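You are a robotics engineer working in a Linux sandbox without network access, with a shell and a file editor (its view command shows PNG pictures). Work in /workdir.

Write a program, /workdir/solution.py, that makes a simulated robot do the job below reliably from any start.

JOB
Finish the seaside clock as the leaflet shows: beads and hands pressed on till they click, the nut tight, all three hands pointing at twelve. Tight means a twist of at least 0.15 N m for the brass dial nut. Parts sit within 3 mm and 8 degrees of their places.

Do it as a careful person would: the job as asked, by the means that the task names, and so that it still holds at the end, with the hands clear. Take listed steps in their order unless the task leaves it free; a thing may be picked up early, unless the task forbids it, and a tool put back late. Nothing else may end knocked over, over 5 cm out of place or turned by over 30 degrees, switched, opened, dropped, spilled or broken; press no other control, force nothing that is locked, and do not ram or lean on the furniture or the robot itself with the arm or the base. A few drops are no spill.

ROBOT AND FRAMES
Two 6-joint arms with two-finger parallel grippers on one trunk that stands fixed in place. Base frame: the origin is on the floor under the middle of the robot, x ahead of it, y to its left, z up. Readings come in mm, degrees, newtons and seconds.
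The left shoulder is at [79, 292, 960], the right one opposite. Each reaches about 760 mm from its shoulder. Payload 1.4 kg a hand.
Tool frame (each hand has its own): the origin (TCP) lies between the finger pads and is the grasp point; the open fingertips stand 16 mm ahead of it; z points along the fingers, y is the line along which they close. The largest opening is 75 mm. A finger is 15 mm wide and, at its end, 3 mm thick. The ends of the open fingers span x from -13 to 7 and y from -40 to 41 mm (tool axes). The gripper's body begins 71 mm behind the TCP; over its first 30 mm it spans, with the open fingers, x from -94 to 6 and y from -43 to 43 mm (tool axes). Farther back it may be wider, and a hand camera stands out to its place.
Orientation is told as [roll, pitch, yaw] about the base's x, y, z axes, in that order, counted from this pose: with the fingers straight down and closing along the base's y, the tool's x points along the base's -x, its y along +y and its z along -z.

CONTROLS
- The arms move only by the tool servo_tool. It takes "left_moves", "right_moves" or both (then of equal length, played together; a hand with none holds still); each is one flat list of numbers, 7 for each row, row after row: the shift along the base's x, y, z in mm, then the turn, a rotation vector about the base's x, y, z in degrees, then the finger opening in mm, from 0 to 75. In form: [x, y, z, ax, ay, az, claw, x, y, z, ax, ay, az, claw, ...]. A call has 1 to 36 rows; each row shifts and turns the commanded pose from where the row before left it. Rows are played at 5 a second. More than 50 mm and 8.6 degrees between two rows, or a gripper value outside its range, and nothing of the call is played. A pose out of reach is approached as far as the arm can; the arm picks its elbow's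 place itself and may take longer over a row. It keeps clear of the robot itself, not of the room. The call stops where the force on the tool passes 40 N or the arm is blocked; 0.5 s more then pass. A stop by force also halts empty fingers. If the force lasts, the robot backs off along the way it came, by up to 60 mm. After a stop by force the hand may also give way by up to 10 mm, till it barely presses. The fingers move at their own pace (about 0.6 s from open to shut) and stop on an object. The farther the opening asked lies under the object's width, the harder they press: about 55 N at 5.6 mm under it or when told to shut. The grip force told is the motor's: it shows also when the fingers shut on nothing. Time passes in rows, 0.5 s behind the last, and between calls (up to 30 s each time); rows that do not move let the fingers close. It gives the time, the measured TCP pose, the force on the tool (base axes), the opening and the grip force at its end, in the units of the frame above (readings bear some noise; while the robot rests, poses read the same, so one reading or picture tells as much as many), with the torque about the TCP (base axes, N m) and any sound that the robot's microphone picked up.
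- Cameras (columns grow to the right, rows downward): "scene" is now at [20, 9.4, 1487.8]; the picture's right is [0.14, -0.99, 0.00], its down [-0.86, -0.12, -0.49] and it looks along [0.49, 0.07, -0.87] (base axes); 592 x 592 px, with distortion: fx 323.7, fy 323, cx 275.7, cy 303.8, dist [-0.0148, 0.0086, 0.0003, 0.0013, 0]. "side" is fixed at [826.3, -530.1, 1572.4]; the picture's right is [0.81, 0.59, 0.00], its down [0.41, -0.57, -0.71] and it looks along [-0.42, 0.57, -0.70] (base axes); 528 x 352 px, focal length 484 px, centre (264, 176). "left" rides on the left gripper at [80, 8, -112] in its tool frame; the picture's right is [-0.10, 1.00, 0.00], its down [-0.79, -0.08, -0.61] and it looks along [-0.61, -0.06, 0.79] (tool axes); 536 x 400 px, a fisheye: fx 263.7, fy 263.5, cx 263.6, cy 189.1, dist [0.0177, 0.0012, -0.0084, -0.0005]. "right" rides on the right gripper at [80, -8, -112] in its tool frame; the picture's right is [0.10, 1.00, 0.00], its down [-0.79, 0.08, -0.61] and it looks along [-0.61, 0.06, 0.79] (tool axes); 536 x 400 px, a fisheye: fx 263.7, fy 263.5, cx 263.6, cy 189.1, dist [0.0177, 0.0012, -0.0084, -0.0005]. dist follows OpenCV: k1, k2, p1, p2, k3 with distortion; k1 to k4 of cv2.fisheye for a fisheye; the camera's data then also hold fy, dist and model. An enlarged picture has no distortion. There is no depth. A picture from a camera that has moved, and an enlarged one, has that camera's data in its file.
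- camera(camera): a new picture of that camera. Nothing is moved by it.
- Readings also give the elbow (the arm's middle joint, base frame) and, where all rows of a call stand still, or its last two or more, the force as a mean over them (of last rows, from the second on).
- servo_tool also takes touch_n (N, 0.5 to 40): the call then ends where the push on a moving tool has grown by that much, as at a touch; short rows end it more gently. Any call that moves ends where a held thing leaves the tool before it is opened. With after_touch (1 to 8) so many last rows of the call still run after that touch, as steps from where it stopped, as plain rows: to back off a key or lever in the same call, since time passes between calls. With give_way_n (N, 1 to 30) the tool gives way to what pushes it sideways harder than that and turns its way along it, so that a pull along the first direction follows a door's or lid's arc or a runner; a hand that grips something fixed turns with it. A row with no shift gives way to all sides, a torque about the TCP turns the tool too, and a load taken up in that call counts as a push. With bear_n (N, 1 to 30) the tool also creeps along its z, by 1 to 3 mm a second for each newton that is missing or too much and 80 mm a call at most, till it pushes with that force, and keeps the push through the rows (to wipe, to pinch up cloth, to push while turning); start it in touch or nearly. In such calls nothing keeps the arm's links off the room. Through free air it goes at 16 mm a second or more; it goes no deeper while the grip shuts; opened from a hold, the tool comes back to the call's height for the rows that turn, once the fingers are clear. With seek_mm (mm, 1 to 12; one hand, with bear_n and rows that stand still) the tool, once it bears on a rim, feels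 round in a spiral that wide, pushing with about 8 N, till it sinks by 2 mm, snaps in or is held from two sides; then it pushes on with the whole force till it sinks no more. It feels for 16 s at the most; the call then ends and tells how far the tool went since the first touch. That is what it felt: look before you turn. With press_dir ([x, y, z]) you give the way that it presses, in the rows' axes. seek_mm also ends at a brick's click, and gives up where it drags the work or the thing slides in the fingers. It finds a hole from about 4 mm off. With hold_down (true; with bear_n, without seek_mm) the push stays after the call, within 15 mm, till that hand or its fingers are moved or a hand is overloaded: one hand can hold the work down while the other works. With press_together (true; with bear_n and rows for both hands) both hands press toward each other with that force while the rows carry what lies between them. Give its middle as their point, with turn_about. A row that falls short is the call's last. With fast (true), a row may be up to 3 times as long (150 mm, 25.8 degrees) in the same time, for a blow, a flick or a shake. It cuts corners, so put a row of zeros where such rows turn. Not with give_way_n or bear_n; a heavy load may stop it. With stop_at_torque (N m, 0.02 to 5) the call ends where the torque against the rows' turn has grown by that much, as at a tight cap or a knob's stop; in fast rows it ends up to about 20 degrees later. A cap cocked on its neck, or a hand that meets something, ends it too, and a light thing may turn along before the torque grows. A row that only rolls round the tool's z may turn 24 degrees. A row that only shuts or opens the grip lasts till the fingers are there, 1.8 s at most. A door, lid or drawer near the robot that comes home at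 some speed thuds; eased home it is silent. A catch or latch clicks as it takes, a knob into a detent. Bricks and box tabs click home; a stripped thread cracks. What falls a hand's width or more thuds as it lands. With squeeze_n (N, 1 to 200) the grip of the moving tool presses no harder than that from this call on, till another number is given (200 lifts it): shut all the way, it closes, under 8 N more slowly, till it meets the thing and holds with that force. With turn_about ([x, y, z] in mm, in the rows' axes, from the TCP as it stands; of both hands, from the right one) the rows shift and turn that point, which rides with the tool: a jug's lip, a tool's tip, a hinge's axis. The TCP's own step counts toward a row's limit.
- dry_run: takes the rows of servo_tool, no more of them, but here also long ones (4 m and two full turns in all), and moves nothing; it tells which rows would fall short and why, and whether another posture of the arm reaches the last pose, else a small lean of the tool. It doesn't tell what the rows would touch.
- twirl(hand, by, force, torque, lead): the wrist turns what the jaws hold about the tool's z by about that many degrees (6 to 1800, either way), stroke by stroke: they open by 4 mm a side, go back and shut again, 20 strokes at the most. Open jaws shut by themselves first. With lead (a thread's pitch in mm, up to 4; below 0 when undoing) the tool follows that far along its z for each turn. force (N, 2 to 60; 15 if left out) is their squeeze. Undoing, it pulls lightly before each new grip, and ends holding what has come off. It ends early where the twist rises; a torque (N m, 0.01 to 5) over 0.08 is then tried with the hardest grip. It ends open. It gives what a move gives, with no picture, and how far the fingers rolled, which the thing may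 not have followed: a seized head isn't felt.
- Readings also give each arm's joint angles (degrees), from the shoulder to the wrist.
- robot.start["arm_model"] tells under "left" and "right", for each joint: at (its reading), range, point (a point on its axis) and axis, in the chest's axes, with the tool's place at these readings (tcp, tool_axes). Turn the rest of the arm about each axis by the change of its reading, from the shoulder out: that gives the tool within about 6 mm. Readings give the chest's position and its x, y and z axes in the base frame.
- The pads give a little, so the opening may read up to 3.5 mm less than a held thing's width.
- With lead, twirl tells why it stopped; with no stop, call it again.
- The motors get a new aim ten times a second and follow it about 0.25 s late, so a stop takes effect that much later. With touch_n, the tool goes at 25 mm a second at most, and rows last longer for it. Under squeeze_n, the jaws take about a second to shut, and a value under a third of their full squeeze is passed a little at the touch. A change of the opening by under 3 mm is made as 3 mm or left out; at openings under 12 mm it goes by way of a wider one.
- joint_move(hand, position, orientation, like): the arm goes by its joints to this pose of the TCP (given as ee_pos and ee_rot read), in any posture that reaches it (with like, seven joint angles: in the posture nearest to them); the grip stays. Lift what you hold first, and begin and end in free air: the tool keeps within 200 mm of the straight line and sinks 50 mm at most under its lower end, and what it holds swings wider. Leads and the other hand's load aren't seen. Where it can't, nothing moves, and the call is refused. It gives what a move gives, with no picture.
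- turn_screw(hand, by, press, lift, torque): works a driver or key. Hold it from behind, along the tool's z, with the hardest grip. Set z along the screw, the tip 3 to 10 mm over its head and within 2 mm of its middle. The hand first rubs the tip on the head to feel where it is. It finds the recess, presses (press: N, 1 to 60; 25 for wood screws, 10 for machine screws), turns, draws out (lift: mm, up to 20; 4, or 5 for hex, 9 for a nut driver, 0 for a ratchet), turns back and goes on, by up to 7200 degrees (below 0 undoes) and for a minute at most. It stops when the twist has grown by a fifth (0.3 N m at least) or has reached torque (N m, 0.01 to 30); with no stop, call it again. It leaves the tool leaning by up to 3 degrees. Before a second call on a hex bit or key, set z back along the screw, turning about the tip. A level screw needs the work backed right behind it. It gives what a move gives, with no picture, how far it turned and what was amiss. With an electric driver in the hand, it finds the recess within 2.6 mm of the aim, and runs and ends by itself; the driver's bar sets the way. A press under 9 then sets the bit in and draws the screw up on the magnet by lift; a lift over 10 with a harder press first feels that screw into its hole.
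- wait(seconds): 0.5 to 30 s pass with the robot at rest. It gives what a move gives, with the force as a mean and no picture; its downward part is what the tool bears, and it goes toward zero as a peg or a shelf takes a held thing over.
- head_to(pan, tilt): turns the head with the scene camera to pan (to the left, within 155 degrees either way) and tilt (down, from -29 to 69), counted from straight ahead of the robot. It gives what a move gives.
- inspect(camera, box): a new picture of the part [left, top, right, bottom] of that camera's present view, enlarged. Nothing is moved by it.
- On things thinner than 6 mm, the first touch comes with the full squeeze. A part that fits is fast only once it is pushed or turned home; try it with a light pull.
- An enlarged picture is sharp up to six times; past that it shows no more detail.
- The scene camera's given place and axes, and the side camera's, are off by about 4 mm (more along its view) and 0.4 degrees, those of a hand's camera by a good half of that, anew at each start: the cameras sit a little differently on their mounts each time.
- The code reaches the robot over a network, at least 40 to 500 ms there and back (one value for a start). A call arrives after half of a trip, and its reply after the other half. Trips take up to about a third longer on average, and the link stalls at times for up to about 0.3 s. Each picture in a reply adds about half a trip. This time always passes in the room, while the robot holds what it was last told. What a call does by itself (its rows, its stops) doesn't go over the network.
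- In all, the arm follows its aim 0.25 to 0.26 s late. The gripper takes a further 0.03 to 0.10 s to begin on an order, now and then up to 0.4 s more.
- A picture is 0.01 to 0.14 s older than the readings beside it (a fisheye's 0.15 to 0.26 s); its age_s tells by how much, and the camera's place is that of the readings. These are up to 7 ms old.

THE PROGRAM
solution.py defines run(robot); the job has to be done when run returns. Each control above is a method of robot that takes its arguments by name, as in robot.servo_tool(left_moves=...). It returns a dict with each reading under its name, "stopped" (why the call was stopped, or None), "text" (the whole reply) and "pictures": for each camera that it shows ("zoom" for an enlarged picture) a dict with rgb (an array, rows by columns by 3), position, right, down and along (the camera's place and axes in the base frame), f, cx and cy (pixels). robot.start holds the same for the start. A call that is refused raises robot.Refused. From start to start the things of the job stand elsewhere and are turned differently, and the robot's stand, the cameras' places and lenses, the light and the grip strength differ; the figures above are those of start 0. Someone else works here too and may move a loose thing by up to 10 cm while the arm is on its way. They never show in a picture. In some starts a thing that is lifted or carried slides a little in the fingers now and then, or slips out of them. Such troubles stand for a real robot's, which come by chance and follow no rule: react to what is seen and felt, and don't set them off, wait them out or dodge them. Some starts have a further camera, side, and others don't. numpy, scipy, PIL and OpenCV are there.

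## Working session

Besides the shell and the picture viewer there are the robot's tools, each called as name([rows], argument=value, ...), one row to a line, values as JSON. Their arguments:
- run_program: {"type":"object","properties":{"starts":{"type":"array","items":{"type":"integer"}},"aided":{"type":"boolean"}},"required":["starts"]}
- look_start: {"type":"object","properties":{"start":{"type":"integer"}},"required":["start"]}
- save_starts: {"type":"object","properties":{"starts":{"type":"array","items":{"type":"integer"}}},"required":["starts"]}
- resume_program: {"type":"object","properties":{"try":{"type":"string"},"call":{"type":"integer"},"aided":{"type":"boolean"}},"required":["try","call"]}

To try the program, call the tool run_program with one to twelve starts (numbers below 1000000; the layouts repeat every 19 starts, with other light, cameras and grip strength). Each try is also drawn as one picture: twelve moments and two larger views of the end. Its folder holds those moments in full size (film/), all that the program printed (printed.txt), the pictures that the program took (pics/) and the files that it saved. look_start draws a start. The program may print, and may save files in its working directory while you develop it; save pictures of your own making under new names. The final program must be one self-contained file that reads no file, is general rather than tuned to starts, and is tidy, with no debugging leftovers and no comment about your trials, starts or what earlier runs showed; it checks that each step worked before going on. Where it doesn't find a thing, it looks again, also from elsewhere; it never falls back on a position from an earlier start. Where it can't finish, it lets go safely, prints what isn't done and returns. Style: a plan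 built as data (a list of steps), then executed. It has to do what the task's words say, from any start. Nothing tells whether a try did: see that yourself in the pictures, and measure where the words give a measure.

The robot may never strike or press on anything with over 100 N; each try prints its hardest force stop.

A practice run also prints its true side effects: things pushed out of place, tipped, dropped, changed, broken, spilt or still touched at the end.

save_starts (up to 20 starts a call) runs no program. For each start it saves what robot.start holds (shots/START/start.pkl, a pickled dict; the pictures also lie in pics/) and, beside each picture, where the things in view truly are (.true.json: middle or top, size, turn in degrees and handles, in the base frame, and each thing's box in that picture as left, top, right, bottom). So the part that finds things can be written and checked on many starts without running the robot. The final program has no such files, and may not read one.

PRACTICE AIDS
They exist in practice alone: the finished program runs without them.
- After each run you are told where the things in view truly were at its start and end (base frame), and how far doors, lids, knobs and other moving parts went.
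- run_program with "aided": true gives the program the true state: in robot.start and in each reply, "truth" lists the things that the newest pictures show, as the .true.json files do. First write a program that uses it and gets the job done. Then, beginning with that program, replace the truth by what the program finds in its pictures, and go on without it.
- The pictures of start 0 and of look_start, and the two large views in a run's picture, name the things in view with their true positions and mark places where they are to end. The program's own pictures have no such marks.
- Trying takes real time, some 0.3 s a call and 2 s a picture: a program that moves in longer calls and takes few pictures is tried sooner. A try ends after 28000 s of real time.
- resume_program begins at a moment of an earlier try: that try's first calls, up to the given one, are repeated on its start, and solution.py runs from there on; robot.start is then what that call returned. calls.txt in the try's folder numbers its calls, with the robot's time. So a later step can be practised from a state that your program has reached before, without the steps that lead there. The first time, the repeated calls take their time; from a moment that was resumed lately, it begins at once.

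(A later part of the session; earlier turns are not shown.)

run_program(starts=[0], aided=true)

```text
start 0: the program crashed; ended at 148 s after 84 calls; force stops 0; side effects: none; picture: runs/012_start0/film.png
truly, at the start (base frame, mm): white dial collar middle [273.0, 404.0, 761.0], turned -82.0 degrees; red flower bead middle [407.0, -160.0, 757.0], turned -82.0 degrees; pink flower bead middle [355.0, -27.0, 757.0], turned -65.0 degrees; white flower bead middle [456.0, -44.0, 757.0], turned -82.0 degrees; yellow flower bead middle [302.0, -253.0, 746.0], turned 39.0 degrees; white flower bead middle [392.0, -53.0, 757.0], turned -82.0 degrees; pink flower bead middle [505.0, -87.0, 757.0], turned -175.0 degrees; yellow flower bead middle [522.0, -8.0, 757.0], turned 152.0 degrees; pink flower bead middle [385.0, -119.0, 757.0], turned 171.0 degrees; white flower bead middle [319.0, -129.0, 757.0], turned -80.0 degrees; yellow flower bead middle [286.0, -76.0, 757.0], turned 147.0 degrees; white flower bead middle [451.0, -212.0, 746.0], turned 70.0 degrees; pink flower bead middle [385.0, 0.0, 757.0], turned -82.0 degrees; brass dial nut middle [257.0, 253.0, 755.0], turned 163.0 degrees; hour hand middle [382.0, 444.0, 762.0], turned -82.0 degrees; minute hand middle [402.0, 381.0, 762.0], turned -82.0 degrees
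truly, at the end (base frame, mm): white dial collar middle [410.0, 152.0, 776.0], turned -128.0 degrees; red flower bead middle [407.0, -160.0, 757.0], turned -82.0 degrees; pink flower bead middle [355.0, -27.0, 757.0], turned -65.0 degrees; white flower bead middle [456.0, -44.0, 757.0], turned -82.0 degrees; yellow flower bead middle [302.0, -253.0, 746.0], turned 39.0 degrees; white flower bead middle [392.0, -53.0, 757.0], turned -82.0 degrees; pink flower bead middle [505.0, -87.0, 757.0], turned -175.0 degrees; yellow flower bead middle [522.0, -8.0, 757.0], turned 152.0 degrees; pink flower bead middle [385.0, -119.0, 757.0], turned 171.0 degrees; white flower bead middle [319.0, -129.0, 757.0], turned -80.0 degrees; yellow flower bead middle [286.0, -76.0, 757.0], turned 147.0 degrees; white flower bead middle [451.0, -212.0, 746.0], turned 70.0 degrees; pink flower bead middle [385.0, 0.0, 757.0], turned -82.0 degrees; brass dial nut middle [411.0, 152.0, 787.0], turned 39.0 degrees; hour hand middle [382.0, 444.0, 762.0], turned -82.0 degrees; minute hand middle [402.0, 381.0, 762.0], turned -82.0 degrees
ght True [ 0.2  0.   0.2 -0.1  0.   0. ]
  held 0.46 0.35 [-0.1 -0.  -0.1  0.1  1.3 -0. ]
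   seen [-0.74  0.25 11.36] [-2.16, 1.24, -0.57] [-0.02, 0.0, 0.05]
{'stopped': 'the arm has no room for the strokes', 'time_s': 143.4, 'left_ee_pos': [405.7, 141.5, 791.2], 'left_ee_rot': [4.8, 1.0, -147.6], 'left_force': [1.5, -1.0, 0.2], 'left_wrist_torque': [-0.06, 0.0, 0.04], 'left_grip_width': 31.7, 'left_grasp_force': 16.4, 'fingers rolled': 116.0, 'strokes': 5}
  sight True [ 0.4 -1.2 -0.1  0.2 -0.1 -0.2]
  nut 0.46 0.37 [ 0.   0.   0.1 -0.3  0.4 -0. ]
[ 0.05  0.02 10.11]
time_s: 143.4
left_ee_pos: [405.7, 141.5, 791.2]
left_ee_rot: [4.8, 1.0, -147.6]
left_force: [1.5, -1.0, 0.2]
left_wrist_torque: [-0.06, 0.0, 0.04]
left_grip_width: 31.7
left_grasp_force: 16.4
left_joint angles: [29.9, 28.4, 0.0, 115.5, 31.4, 88.6, -117.7]
left_elbow: [186.1, 227.0, 1192.1]
right_ee_pos: [297.6, -338.2, 932.5]
right_ee_rot: [0.4, -10.6, -9.9]
right_force: [1.2, -0.9, -0.3]
right_wrist_torque: [0.01, 0.04, 0.03]
right_grip_width: 59.5
right_grasp_force: 0.1
right_joint angles: [-9.5, -6.2, 0.0, 120.4, 55.2, 89.7, 0.4]
right_elbow: [52.0, -299.0, 1221.9]
chest position: [-0.1, -0.0, 960.0]
chest axes: [[1.0, 0.0, 0.0], [0.0, 1.0, 0.0], [0.0, 0.0, 1.0]]
head pan, tilt: [8.1, 60.6]
fingers rolled: 116.0
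strokes: 5
stopped: the arm has no room for the strokes
   open [-3.28 -0.99 -1.25] [0.95, -0.66, 0.14] [0.01, 0.01, -0.06]
Traceback (most recent call last):
  File "solution.py", line 845, in run
    a.move(shifted(a.tool,[0,0,40]),speed=10); sight()
    ~~~~~~^^^^^^^^^^^^^^^^^^^^^^^^^^^^^^^^^^^
  File "solution.py", line 694, in move
    self.drive(np.where(np.abs(change) > 0.1, change, 0.0), **options)
    ~~~~~~~~~~^^^^^^^^^^^^^^^^^^^^^^^^^^^^^^^^^^^^^^^^^^^^^^^^^^^^^^^^
  File "solution.py", line 680, in drive
    self._send([take_up + change] if np.abs(change).max() < 3 else [take_up, change], speed, **options)
    ~~~~~~~~~~^^^^^^^^^^^^^^^^^^^^^^^^^^^^^^^^^^^^^^^^^^^^^^^^^^^^^^^^^^^^^^^^^^^^^^^^^^^^^^^^^^^^^^^^^
  File "solution.py", line 671, in _send
    raise Stopped(f"the {self.hand} arm was stopped: {stop}")
<run_path>.Stopped: the left arm was stopped: stopped in row 6 (left hand): the held thing left the tool; the commanded pose is now the measured one
```

```bash
cd /workdir && head -c 9000 runs/012_start0/printed.txt | cut -c1-520
```

```text
left mount [ 1.28  1.11 -0.82] stiction [0.18 0.7  0.3  0.18 0.25 0.25]
right mount [ 4.38  0.02 -1.84] stiction [0.18 0.7  0.3  0.18 0.25 0.25]
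left True [-1.   6.1 -2.   3.5  1.7  0.1]
left True [ 0.8  0.5 -3.6  0.2 -0.1  0.2]
left True [ 0.3  0.2  0.2 -0.1 -0.1  0.1]
--- collar
  fit 0.8 0.88 [-0.6  5.5 -1.8  0.2  0.2  0. ]
  local [-103.8  274.6  -17.2]
  settle True -0.1,1.0,-0.7 -0.7,-0.1,-0.4
  fit 0.82 0.87 [-0.3  0.  -0.3  0.2  0.1 -0. ]
  grip 31.4 55.5
  held 0.57 0.61 [ 0.1 -0.9 -0.2  0.2  0.1  0. ]
  held [ 3.2 -0.5 19. ] [-0.17 -0.01 -0.99]
  sight True [-0.3 -0.4  0.2  0.1  0.  -0.2]
  held 0.55 0.64 [-0.1  0.1 -0.   0.7 -0.1 -0. ]
  settle True -0.0,-0.5,-5.5 -0.6,0.0,0.1
  sight True [ 0.2  0.3 -0.2 -0.   0.   0. ]
   above [ 0.7   0.24 34.48] [-1.7, 1.4, 1.9] [0.0, 0.0, 0.02]
   down [ 0.53 -0.65 15.39] [0.0, 0.0, 2.5] [0.05, -0.02, -0.02]
   down [ 1.87 -0.79  0.49] [0.4, 0.4, 2.6] [0.0, 0.05, 0.03]
   4 [ 1.51 -0.65 -3.14] [-0.49, 0.01, 3.55] [0.06, 0.0, -0.01]
   0 [ 1.52 -0.92 -2.55] [-1.45, 0.59, 0.45] [0.01, 0.08, 0.01]
  sight True [ 0.2  0.2  0.2 -0.   0.   0.1]
  held 0.52 0.61 [-0.   0.   0.  -0.4 -0.4  0. ]
   seen [ 1.7  -0.7  -2.31] [-1.45, 0.59, 0.45] [0.01, 0.08, 0.01]
   open [ 1.41 -1.28 -2.14] [-0.67, 0.17, 0.71] [0.06, -0.07, 0.0]
  sight True [-0.   0.2 -0.7  0.1 -0.   0. ]
  after 0.66 0.71 [-0.   0.3 -1.4  0.8  1.4 -0. ]
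  final [-0.01  0.28 -1.39]
--- nut
  fit 0.57 0.31 [-3.7  0.8  0.7  0.   0.   0. ]
  local [-142.8  124.2  -21.7]
  settle True 0.3,-0.1,1.1 -1.9,0.7,-1.3 -2.5,0.6,-0.5 -0.9,0.2,-0.8 1.6,-0.0,0.3 -0.4,0.2,0.6
  fit 0.51 0.36 [-0.2 -0.1  0.2  0.   0.  -0. ]
  grip 22.7 54.7
  held 0.62 0.45 [-0.   0.  -0.  -0.4  1.7 -0. ]
  held [ 1.9 -0.1 17.6] [-0.03  0.01 -1.  ]
  sight True [ 0.2 -0.2  0.3 -0.  -0.  -0.1]
  held 0.5 0.42 [-0.   0.  -0.1  0.2  0.5  0. ]
  settle True -0.6,0.3,-5.2 -0.5,0.0,0.1
  sight True [-0.  -0.1  0.2 -0.  -0.1  0.1]
   above [ 0.55 -0.12 34.95] [-2.0, 1.0, 0.8] [0.02, 0.02, 0.04]
   down [ 0.54  0.3  15.68] [0.3, -0.4, 1.2] [0.0, 0.02, -0.03]
   down [-0.59  0.06 10.84] [0.5, -0.2, 3.8] [-0.1, 0.09, -0.03]
   4 [-0.61  0.14 10.54] [2.77, -1.15, 6.83] [0.0, 0.05, 0.03]
   0 [-0.78  0.27 11.28] [-2.16, 1.24, -0.57] [-0.02, 0.0, 0.05]
  sight True [ 0.2  0.   0.2 -0.1  0.   0. ]
  held 0.46 0.35 [-0.1 -0.  -0.1  0.1  1.3 -0. ]
   seen [-0.74  0.25 11.36] [-2.16, 1.24, -0.57] [-0.02, 0.0, 0.05]
{'stopped': 'the arm has no room for the strokes', 'time_s': 143.4, 'left_ee_pos': [405.7, 141.5, 791.2], 'left_ee_rot': [4.8, 1.0, -147.6], 'left_force': [1.5, -1.0, 0.2], 'left_wrist_torque': [-0.06, 0.0, 0.04], 'left_grip_width': 31.7, 'left_grasp_force': 16.4, 'fingers rolled': 116.0, 'strokes': 5}
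  sight True [ 0.4 -1.2 -0.1  0.2 -0.1 -0.2]
  nut 0.46 0.37 [ 0.   0.   0.1 -0.3  0.4 -0. ]
[ 0.05  0.02 10.11]
time_s: 143.4
left_ee_pos: [405.7, 141.5, 791.2]
left_ee_rot: [4.8, 1.0, -147.6]
left_force: [1.5, -1.0, 0.2]
left_wrist_torque: [-0.06, 0.0, 0.04]
left_grip_width: 31.7
left_grasp_force: 16.4
left_joint angles: [29.9, 28.4, 0.0, 115.5, 31.4, 88.6, -117.7]
left_elbow: [186.1, 227.0, 1192.1]
right_ee_pos: [297.6, -338.2, 932.5]
right_ee_rot: [0.4, -10.6, -9.9]
right_force: [1.2, -0.9, -0.3]
right_wrist_torque: [0.01, 0.04, 0.03]
right_grip_width: 59.5
right_grasp_force: 0.1
right_joint angles: [-9.5, -6.2, 0.0, 120.4, 55.2, 89.7, 0.4]
right_elbow: [52.0, -299.0, 1221.9]
chest position: [-0.1, -0.0, 960.0]
chest axes: [[1.0, 0.0, 0.0], [0.0, 1.0, 0.0], [0.0, 0.0, 1.0]]
head pan, tilt: [8.1, 60.6]
fingers rolled: 116.0
strokes: 5
stopped: the arm has no room for the strokes
   open [-3.28 -0.99 -1.25] [0.95, -0.66, 0.14] [0.01, 0.01, -0.06]
Traceback (most recent call last):
  File "solution.py", line 845, in run
    a.move(shifted(a.tool,[0,0,40]),speed=10); sight()
    ~~~~~~^^^^^^^^^^^^^^^^^^^^^^^^^^^^^^^^^^^
  File "solution.py", line 694, in move
    self.drive(np.where(np.abs(change) > 0.1, change, 0.0), **options)
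    ~~~~~~~~~~^^^^^^^^^^^^^^^^^^^^^^^^^^^^^^^^^^^^^^^^^^^^^^^^^^^^^^^^
  File "solution.py", line 680, in drive
    self._send([take_up + change] if np.abs(change).max() < 3 else [take_up, change], speed, **options)
    ~~~~~~~~~~^^^^^^^^^^^^^^^^^^^^^^^^^^^^^^^^^^^^^^^^^^^^^^^^^^^^^^^^^^^^^^^^^^^^^^^^^^^^^^^^^^^^^^^^^
  File "solution.py", line 671, in _send
    raise Stopped(f"the {self.hand} arm was stopped: {stop}")
<run_path>.Stopped: the left arm was stopped: stopped in row 6 (left hand): the held thing left the tool; the commanded pose is now the measured one
```

```bash
cd /workdir && ls && wc -l src/* dev.py && cat src/a_geom.py src/b_view.py
```

```text
S.py
base0.py
cal0.pkl
cal15.pkl
cal4.pkl
dev.py
pics
runs
sheet.py
shots
solution.py
src
start0
t1.py
t2.py
  124 src/a_geom.py
   58 src/b_view.py
  133 src/c_edges.py
  169 src/d_dial.py
  255 src/e_arm.py
   46 src/x_exp.py
   67 dev.py
  852 total
import cv2
import numpy as np
from scipy import ndimage
from scipy.optimize import least_squares
from scipy.spatial.transform import Rotation

UP = np.array([0.0, 0.0, 1.0])
TOOL_DOWN = np.diag([-1.0, 1.0, -1.0])
HANDS = ("left", "right")


# ---------------------------------------------------------------- geometry

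def turn(vector):
    """Rotation matrix of a rotation vector in degrees."""
    return Rotation.from_rotvec(np.radians(vector)).as_matrix()


def turn_vector(matrix):
    return np.degrees(Rotation.from_matrix(matrix).as_rotvec())


def unit(v):
    return np.asarray(v, float) / max(np.linalg.norm(v), 1e-9)


def wrap(angle):
    return (angle + 180.0) % 360.0 - 180.0


def heading_of(v):
    return float(np.degrees(np.arctan2(v[1], v[0])))


def level(heading):
    return np.array([np.cos(np.radians(heading)), np.sin(np.radians(heading)), 0.0])


def angle_between(a, b):
    return float(np.degrees(np.arccos(np.clip(unit(a) @ unit(b), -1, 1))))


def attitude(heading, tilt):
    """Tool axes with the fingers leaning from straight down by tilt toward heading."""
    return turn([0, 0, heading]) @ turn([0, -tilt, 0]) @ TOOL_DOWN


def pose(position, axes=np.eye(3)):
    T = np.eye(4)
    T[:3, :3], T[:3, 3] = axes, position
    return T


def inverse(T):
    return pose(-T[:3, :3].T @ T[:3, 3], T[:3, :3].T)


def apply(T, points):
    return np.asarray(points, float) @ T[:3, :3].T + T[:3, 3]


def shifted(T, shift):
    return pose(T[:3, 3] + shift, T[:3, :3])


def difference(goal, now):
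    """Shift and rotation vector that lead from one pose to another."""
    return np.r_[goal[:3, 3] - now[:3, 3], turn_vector(goal[:3, :3] @ now[:3, :3].T)]


def stepped(T, step):
    return pose(T[:3, 3] + step[:3], turn(step[3:]) @ T[:3, :3])


# -------------------------------------------------------------- kinematics

SHOULDER = {"left": np.array([60.0, 300.0, 960.0]), "right": np.array([60.0, -300.0, 960.0])}
LINKS = np.array([[0, 0, 0], [20, 0, 0], [0, 0, 264], [245, 0, 60], [0, 0, -74], [0, 0, 0]], float)
JOINT_AXES = np.array([[0, 0, 1], [0, 1, 0], [0, 1, 0], [0, 1, 0], [1, 0, 0], [0, 0, 1]], float)
JOINT_ZERO = np.array([0, 0, 90, 90, 0, 0], float)
JOINT_LOW = np.array([-148, -88, 2, -88, -88, -118], float)
JOINT_HIGH = np.array([148, 118, 175, 88, 88, 118], float)
FLANGE = pose([-44, 0, -166.3], TOOL_DOWN)


def chain(hand, q):
    """Frames of the six joints and of the tool."""
    T, frames = pose(SHOULDER[hand]), []
    for link, R in zip(LINKS, turn(JOINT_AXES * (q - JOINT_ZERO)[:, None])):
        T = T @ pose(link, R)
        frames.append(T)
    return frames + [T @ FLANGE]


def forward(hand, q):
    return chain(hand, q)[-1]


def joints_for(hand, T):
    """Elbow-up joint angles for a tool pose, and by how many mm the arm is longer than needed."""
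    wrist = T @ inverse(FLANGE)
    centre = wrist[:3, 3] - SHOULDER[hand]
    yaw = heading_of(centre)
    back = turn([0, 0, -yaw])
    centre, R = back @ centre, back @ wrist[:3, :3]
    pitch = np.arctan2(R[0, 2], R[2, 2])
    side = -np.arcsin(np.clip(R[1, 2], -1, 1))
    roll = np.arctan2(R[1, 0], R[1, 1])
    x = centre[0] - LINKS[4, 2] * np.sin(pitch) - LINKS[1, 0]
    z = centre[2] - LINKS[4, 2] * np.cos(pitch)
    upper, fore, span = LINKS[2, 2], np.linalg.norm(LINKS[3]), np.hypot(x, z)
    bend = np.arccos(np.clip((span ** 2 - upper ** 2 - fore ** 2) / (2 * upper * fore), -1, 1))
    shoulder = np.arctan2(x, z) - np.arctan2(fore * np.sin(bend), upper + fore * np.cos(bend))
    elbow = bend - np.arctan2(LINKS[3, 0], LINKS[3, 2])
    q = np.degrees([0, shoulder, elbow, pitch - shoulder - elbow, side, roll]) + JOINT_ZERO
    q[0] = yaw
    return q, upper + fore - span


def radial(hand, point):
    """Heading and level distance of a point from an arm's foot."""
    d = np.asarray(point)[:2] - SHOULDER[hand][:2]
    return heading_of(d), float(np.linalg.norm(d))


# ---------------------------------------------------------------- pictures

class View:
    """A picture with its lens and its camera's pose."""

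    def __init__(self, picture):
        self.rgb = np.asarray(picture["rgb"])[..., :3]
        axes = np.array([picture["right"], picture["down"], picture["along"]], float).T
        self.T = pose(picture["position"], Rotation.from_matrix(axes).as_matrix())
        self.f = np.array([picture["f"], picture.get("fy", picture["f"])], float)
        self.centre = np.array([picture["cx"], picture["cy"]], float)
        self.model = picture.get("model") if picture.get("dist") is not None else None
        self.dist = np.asarray(picture["dist"], float) if self.model else None

    @property
    def eye(self):
        return self.T[:3, 3]

    def project(self, points, T=None):
        T = self.T if T is None else T
        X = (np.asarray(points, float) - T[:3, 3]) @ T[:3, :3]
        if self.model == "fisheye":
            r = np.maximum(np.hypot(X[..., 0], X[..., 1]), 1e-9)
            a = np.arctan2(r, X[..., 2])
            xy = X[..., :2] * (a * np.polyval(np.r_[self.dist[3::-1], 1], a * a) / r)[..., None]
        else:
            xy = X[..., :2] / np.maximum(X[..., 2:], 1e-3)
            if self.model:
                k1, k2, p1, p2, k3 = self.dist[:5]
                x, y = xy[..., 0], xy[..., 1]
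                r2 = np.minimum(x * x + y * y, 4.0)
                gain = 1 + r2 * (k1 + r2 * (k2 + r2 * k3))
                xy = np.stack([x * gain + 2 * p1 * x * y + p2 * (r2 + 2 * x * x),
                               y * gain + p1 * (r2 + 2 * y * y) + 2 * p2 * x * y], -1)
        return xy * self.f + self.centre - 0.5

    def inside(self, uv, margin=0):
        h, w = self.rgb.shape[:2]
        return ((uv[..., 0] >= margin) & (uv[..., 0] <= w - 1 - margin)
                & (uv[..., 1] >= margin) & (uv[..., 1] <= h - 1 - margin))

    def on_level(self, uv, z):
        """Where pixels of an enlarged picture meet the level plane at height z."""
        xy = (np.asarray(uv, float) + 0.5 - self.centre) / self.f
        rays = np.concatenate([xy, np.ones_like(xy[..., :1])], -1) @ self.T[:3, :3].T
        return self.eye + rays * (z - self.eye[2]) / rays[..., 2:]

    def sample(self, points, image=None, T=None):
        """The picture's values at a two-dimensional array of points in space."""
        uv = self.project(points, T).astype(np.float32)
        image = self.rgb if image is None else image
        return cv2.remap(image, uv[..., 0], uv[..., 1], cv2.INTER_LINEAR, borderMode=cv2.BORDER_REPLICATE)



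def blur(image, sigma):
    return cv2.GaussianBlur(np.asarray(image, np.float32), (0, 0), sigma)
```

```bash
cd /workdir && cat src/c_edges.py src/d_dial.py
```

```text
# ------------------------------------------------------------------ parts

class Shape:
    """A round part in its own frame: origin in the middle of its underside, z up its axis, x along its blade."""

    def __init__(self, radius, height, bore=0.0, through=True, seam=0.0, chamfer=0.0, blade=()):
        self.radius, self.height, self.bore, self.through = radius, height, bore, through
        self.seam, self.chamfer = seam, chamfer
        self.blade, self.blade_z = np.array(blade, float).reshape(-1, 2), 1.0

    @property
    def middle(self):
        return UP * self.height / 2

    def edges(self, T, eye, count=48):
        """Points on the edges that an eye sees, and the edges' directions there."""
        e = apply(inverse(T), eye)
        angles = np.arange(count) * 2 * np.pi / count
        ring = np.stack([np.cos(angles), np.sin(angles), 0 * angles], -1)
        around = np.cross(UP, ring)
        facing, sparse = ring @ e > self.radius, np.arange(count) % 3 == 0
        above, below = e[2] > self.height, e[2] < 0
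        circles = [(self.radius, 0.0, facing | below),
                   (self.radius, self.height - self.chamfer, facing | above),
                   (self.radius - self.chamfer, self.height, np.full(count, above and self.chamfer > 0)),
                   (self.radius, self.seam, facing & sparse & (self.seam > 0)),
                   (self.bore, 0.0, sparse & (below and self.bore > 0)),
                   (self.bore, self.height, sparse & (above and self.bore > 0 and self.through))]
        points = [ring[seen] * radius + z * UP for radius, z, seen in circles]
        ways = [around[seen] for _, _, seen in circles]
        off_axis = np.hypot(e[0], e[1])
        if off_axis > self.radius:
            spread = np.degrees(np.arccos(self.radius / off_axis))
            steps = int(count / 6 * self.height / self.radius * off_axis / np.linalg.norm(e))
            for side in (-1, 1):
                rise = (np.arange(steps) + 0.5)[:, None] / max(steps, 1) * self.height * UP
                points.append(level(heading_of(e) + side * spread) * self.radius + rise)
                ways.append(np.tile(UP, (steps, 1)))
        for side in (-1, 1):
            corners = np.c_[self.blade * [1, side], np.full(len(self.blade), self.blade_z)]
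            for a, b in zip(corners, corners[1:]):
                line = np.linspace(a, b, int(np.linalg.norm(b - a) / 2.5) + 3)[1:-1]
                on_top = line + (e - line) * (self.height - self.blade_z) / max(e[2] - self.blade_z, 1.0)
                line = line[np.hypot(on_top[:, 0], on_top[:, 1]) > self.radius + 0.5]
                points.append(line)
                ways.append(np.tile(unit(b - a), (len(line), 1)))
        return apply(T, np.concatenate(points)), np.concatenate(ways) @ T[:3, :3].T


class Edges:
    """The colour edges of an enlarged picture, scaled to a given number of pixels for each mm at a point."""

    def __init__(self, view, point, density):
        self.view = view
        self.scale = min(1.0, density * np.linalg.norm(point - view.eye) / view.f[0])
        self.density = self.scale * view.f[0] / np.linalg.norm(point - view.eye)
        size = int(round(view.rgb.shape[1] * self.scale)), int(round(view.rgb.shape[0] * self.scale))
        self.scale = np.array(size) / view.rgb.shape[1::-1]
        image = blur(cv2.resize(np.sqrt(view.rgb.astype(np.float32) + 8), size, interpolation=cv2.INTER_AREA), 0.8)
        gx, gy = cv2.Sobel(image, -1, 1, 0), cv2.Sobel(image, -1, 0, 1)
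        self.tensor = np.stack([(gx * gx).sum(-1), (gx * gy).sum(-1), (gy * gy).sum(-1)], -1)
        self.grain = 2.5 * np.median(self.tensor[..., 0] + self.tensor[..., 2]) + 0.25

    def pixels(self, points):
        return (self.view.project(points) + 0.5) * self.scale - 0.5

    def normals(self, points, ways):
        uv = self.pixels(points)
        along = self.pixels(points + 0.1 * ways) - uv
        return uv, along[:, ::-1] * [1, -1] / (np.linalg.norm(along, axis=1, keepdims=True) + 1e-9)

    def strength(self, tensor, nx, ny):
        """How well the edges agree with a direction across them: 1 at best, 0 by chance."""
        across = tensor[..., 0] * nx * nx + 2 * tensor[..., 1] * nx * ny + tensor[..., 2] * ny * ny
        whole = tensor[..., 0] + tensor[..., 2]
        return ((across / (whole + 1e-6)) ** 4 - 0.27) / 0.73 * whole / (whole + self.grain)

    def read(self, uv):
        uv = uv.astype(np.float32)
        return cv2.remap(self.tensor, uv[..., 0], uv[..., 1], cv2.INTER_LINEAR, borderMode=cv2.BORDER_CONSTANT)

    def score(self, shape, T):
        uv, n = self.normals(*shape.edges(T, self.view.eye))
        return float(self.strength(self.read(uv[None])[0], *n.T).mean())

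    def search(self, shape, T, reach, count=1):
        """The best places for a part within reach of T, moved across the line of sight: (score, pose) each."""
        if not hasattr(self, "maps"):
            angles = np.arange(12) * np.pi / 12
            self.maps = [blur(self.strength(self.tensor, np.cos(a), np.sin(a)), 0.7) for a in angles]
        uv, n = self.normals(*shape.edges(T, self.view.eye))
        bins = np.rint(np.arctan2(n[:, 1], n[:, 0]) * 12 / np.pi).astype(int) % 12
        span = int(reach * self.density) + 1
        h, w = self.tensor.shape[:2]
        total = np.zeros((2 * span + 1,) * 2, np.float32)
        for (u, v), k in zip(np.rint(uv).astype(int) - span, bins):
            block = self.maps[k][max(v, 0):max(v + 2 * span + 1, 0), max(u, 0):max(u + 2 * span + 1, 0)]
            total[max(-v, 0):max(-v, 0) + block.shape[0], max(-u, 0):max(-u, 0) + block.shape[1]] += block
        found, depth = [], (T[:3, 3] - self.view.eye) @ self.view.T[:3, 2]
        for _ in range(count):
            v, u = np.unravel_index(np.argmax(total), total.shape)
            shift = self.view.T[:3, :2] @ ((np.array([u, v]) - span) / self.scale / self.view.f * depth)
            found.append((float(total[v, u]) / len(uv), shifted(T, shift)))
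            cv2.circle(total, (int(u), int(v)), int(shape.radius * self.density), -1.0, -1)
        return found

    def refine(self, shape, T, doubt, widths=(1.0, 0.7, 0.5, 0.35, 0.25, 0.2)):
        """Fit a part's edges. doubt maps six free numbers of spread one to its shift and turn."""
        start, x = T, np.zeros(doubt.shape[1])
        centre = pose(shape.middle)

        def placed(x):
            return stepped(start @ centre, doubt @ x) @ inverse(centre)

        for width in widths:
            T = placed(x)
            points, ways = shape.edges(T, self.view.eye, 96)
            uv, n = self.normals(points, ways)
            sigma = max(width * self.density, 1.0)
            t = np.linspace(-2.5, 2.5, 31) * sigma
            tensor = self.read(uv[:, None] + n[:, None] * t[:, None])
            fit = np.maximum(self.strength(tensor, n[:, :1], n[:, 1:]), 0)
            weight = fit ** 2 * np.sqrt(tensor[..., 0] + tensor[..., 2]) * np.exp(-0.5 * (t / sigma) ** 2)
            offset = (weight * t).sum(1) / (weight.sum(1) + 1e-9)
            trust = (fit * weight).sum(1) / (weight.sum(1) + 1e-9) / (1 + (offset / sigma) ** 2)
            local = apply(inverse(T), points)
            J = np.stack([((self.pixels(apply(placed(x + 0.01 * e), local)) - uv) * n).sum(1) / 0.01
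                          for e in np.eye(len(x))], -1)
            weighted = J.T * trust / (0.4 * self.density) ** 2
            x = x + np.linalg.solve(weighted @ J + np.eye(len(x)), weighted @ (1.2 * offset) - x)
        return placed(x)

# ------------------------------------------------------------------ dial

DIAL_Z = 773.4
DIAL_RADIUS = 95.0
PIN_CIRCLE, PIN_HEIGHT = 77.0, 5.0
PIN = Shape(2.5, PIN_HEIGHT, chamfer=0.9)
PRINT_STEP = 0.4


def level_grid(xs, ys, z):
    X, Y = np.meshgrid(xs, ys, indexing="ij")
    return np.stack([X, Y, np.full(X.shape, float(z))], -1)


def pin_foot(hour):
    """A pin's foot in the dial's frame: x toward twelve, z up, origin on the face."""
    return level(-30.0 * hour) * PIN_CIRCLE


def peak(score):
    """Place of the largest value of a map, to a fraction of a cell, or None at its border."""
    i, j = np.unravel_index(np.argmax(score), score.shape)
    if not (0 < i < score.shape[0] - 1 and 0 < j < score.shape[1] - 1):
        return None
    lines = (score[i - 1:i + 2, j], score[i, j - 1:j + 2])
    return np.array([i, j]) + [0.5 * (a - c) / min(a - 2 * b + c, -1e-9) for a, b, c in lines]


def spot_dial(view):
    """Rough middle of the dial in a wide picture."""
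    grid = level_grid(np.arange(150, 800, 3.0), np.arange(-450, 500, 3.0), DIAL_Z)
    rgb = view.sample(grid).astype(float)
    labels, count = ndimage.label(ndimage.binary_closing(rgb[..., 2] > 1.25 * rgb[..., 0] + 20))
    for k in np.argsort(-np.bincount(labels.ravel())[1:])[:4]:
        points = grid[labels == k + 1][:, :2].astype(np.float32)
        centre, radius = cv2.minEnclosingCircle(points)
        if abs(radius - DIAL_RADIUS) < 12 and len(points) * 9 > 0.55 * np.pi * radius ** 2:
            return np.r_[centre, DIAL_Z]
    return None


class Dial:
    """The dial's place, and its print as the mark by which a camera finds its own pose."""

    SPAN = np.arange(-96, 96.01, PRINT_STEP)
    PATCH = 16

    def __init__(self, view, rough):
        self.T = self._find_pins(view, rough)
        self.grid = level_grid(self.SPAN, self.SPAN, 0)
        self.print = self._detail(view.sample(apply(self.T, self.grid)))
        self.patches = self._choose_patches(view)

    def point(self, local):
        return apply(self.T, local)

    @property
    def heading(self):
        return heading_of(self.T[:3, 0])

    @staticmethod
    def _find_pins(view, rough):
        span = np.arange(-110, 110.01, 0.25)
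        grid = level_grid(span + rough[0], span + rough[1], DIAL_Z + PIN_HEIGHT)
        rgb = view.sample(grid).astype(np.float32)
        bright = rgb[..., 0] + rgb[..., 1] - 0.7 * rgb[..., 2]
        cap = blur(bright, 4.5) - blur(bright, 10)
        radius = np.linalg.norm(grid[..., :2] - rough[:2], axis=-1)
        sand = (radius < 85) & (rgb[..., 0] > rgb[..., 2])
        twelve = heading_of(rough - grid[sand].mean(0)) if sand.any() else 0.0
        soft, best = blur(cap, 2), (-np.inf,)
        offsets = level_grid(np.arange(-8, 8.1, 0.5), np.arange(-8, 8.1, 0.5), 0).reshape(-1, 1, 3)
        for heading in twelve + np.arange(-15, 15, 0.5):
            pins = np.array([pin_foot(h) for h in range(12)]) @ turn([0, 0, heading]).T
            cells = np.rint((offsets + pins - span[0]) / 0.25).astype(int)
            score = np.sort(soft[cells[..., 0], cells[..., 1]], axis=1)[:, :9].mean(1)
            if score.max() > best[0]:
                best = score.max(), heading, cells[np.argmax(score)]
        found, model, edges = [], [], Edges(view, rough, 10)
        for hour, (i, j, _) in enumerate(best[2]):
            T = pose([rough[0] + span[i], rough[1] + span[j], DIAL_Z])
            T = edges.refine(PIN, T, np.eye(6)[:, :2], (0.3,) * 5)
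            if edges.score(PIN, T) > 0.3:
                found.append(T[:3, 3])
                model.append(pin_foot(hour))
        if len(found) < 9:
            raise LookupError("the dial's pins are not all in view")

        centre = np.mean(found, 0) - np.mean(model, 0) @ turn([0, 0, best[1]]).T
        pixels, first = view.project(found), view.T.copy()

        def misfit(x):
            lean = turn([x[4], x[5], 0])
            view.T = pose(centre + x[3] * lean @ (first[:3, 3] - centre), lean @ first[:3, :3])
            ring = centre + [x[0], x[1], 0] + np.array(model) @ turn([0, 0, x[2]]).T
            return np.r_[(ring - view.on_level(pixels, DIAL_Z))[:, :2].ravel() / 0.1, x[4:] / 0.4]

        x = least_squares(misfit, [0, 0, best[1], 1, 0, 0], loss="soft_l1").x
        if np.median(np.abs(misfit(x))) > 3:
            raise LookupError("the dial's pins do not form a ring")
        return pose(centre + [x[0], x[1], 0], turn([0, 0, x[2]]))

    @staticmethod
    def _detail(rgb):
        grey = rgb.astype(np.float32) @ np.float32([0.65, 0.35, 0.0])
        return blur(grey, 1.0) - blur(grey, 5.0)

    def _choose_patches(self, view):
        eye = apply(inverse(self.T), view.eye)
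        free = np.linalg.norm(self.grid, axis=-1) < 92
        for foot, height, radius in [(np.zeros(3), 36, 7)] + [(pin_foot(h), 7, 4.5) for h in range(12)]:
            for z in np.linspace(0, height, 10):
                shadow = eye + (foot + z * UP - eye) * eye[2] / (eye[2] - z)
                free &= np.linalg.norm(self.grid - shadow, axis=-1) > radius
        size = 2 * self.PATCH + 1
        corner = np.sqrt(np.maximum(cv2.cornerMinEigenVal(self.print, size - 8, 3), 0))
        free = ndimage.minimum_filter(free, size - 6)
        good = free & (corner > 0.12 * np.percentile(corner[free], 95))
        cells = range(self.PATCH + 2, len(self.SPAN) - self.PATCH - 2, 15)
        return [(i, j) for i in cells for j in cells if good[i, j]]

    def _matches(self, view, T, reach):
        """Points of the print, and the pixels at which the picture shows them."""
        n, pad = self.PATCH, int(reach / PRINT_STEP)
        span = self.SPAN[0] + np.arange(-pad, len(self.SPAN) + pad) * PRINT_STEP
        grid = apply(self.T, level_grid(span, span, 0))
        density = view.f[0] * PRINT_STEP / np.linalg.norm(T[:3, 3] - self.T[:3, 3])
        source = blur(view.rgb, 0.35 * density) if density > 1.5 else view.rgb
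        seen = self._detail(view.sample(grid, source, T))
        inside = view.inside(view.project(grid, T), 2)
        points, places = [], []
        for i, j in self.patches:
            if not inside[i + pad, j + pad]:
                continue
            score = cv2.matchTemplate(seen[i - n:i + n + 2 * pad + 1, j - n:j + n + 2 * pad + 1],
                                      self.print[i - n:i + n + 1, j - n:j + n + 1], cv2.TM_CCOEFF_NORMED)
            at = peak(score)
            if at is not None and score.max() > 0.55:
                points.append(self.grid[i, j])
                places.append(self.grid[i, j] + np.r_[at - pad, 0] * PRINT_STEP)
        if len(points) < 8:
            return None, None
        return apply(self.T, points), apply(self.T, places)

    def locate(self, view, guess, reach=8.0):
        """The camera's true pose, its information matrix and the number of matches, or None."""
        T = guess
        for stage, search in enumerate((reach, 3.0, 1.6)):
            points, places = self._matches(view, T, search)
            if points is None:
                return None
            _, keep = cv2.findHomography(points[:, :2], places[:, :2], cv2.RANSAC, 1.2 if stage == 0 else 0.6)
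            if keep is None or keep.sum() < 18:
                return None
            keep = keep.ravel() > 0
            points, rays = points[keep], (places[keep] - T[:3, 3]) @ T[:3, :3]

            def misfit(step):
                S = stepped(T, step)
                out = rays @ S[:3, :3].T
                hit = S[:3, 3] + out * (DIAL_Z - S[2, 3]) / out[:, 2:]
                return np.r_[(hit - points)[:, :2].ravel() / 0.15, difference(S, guess) / ([30] * 3 + [6] * 3)]

            fit = least_squares(misfit, np.zeros(6), loss="soft_l1", diff_step=None, x_scale=[1] * 3 + [0.3] * 3)
            T = stepped(T, fit.x)
        self.dbg2 = np.sqrt(np.mean(fit.fun[:-6] ** 2)) * 0.15
        return T, fit.jac.T @ fit.jac / 4, len(points)
```

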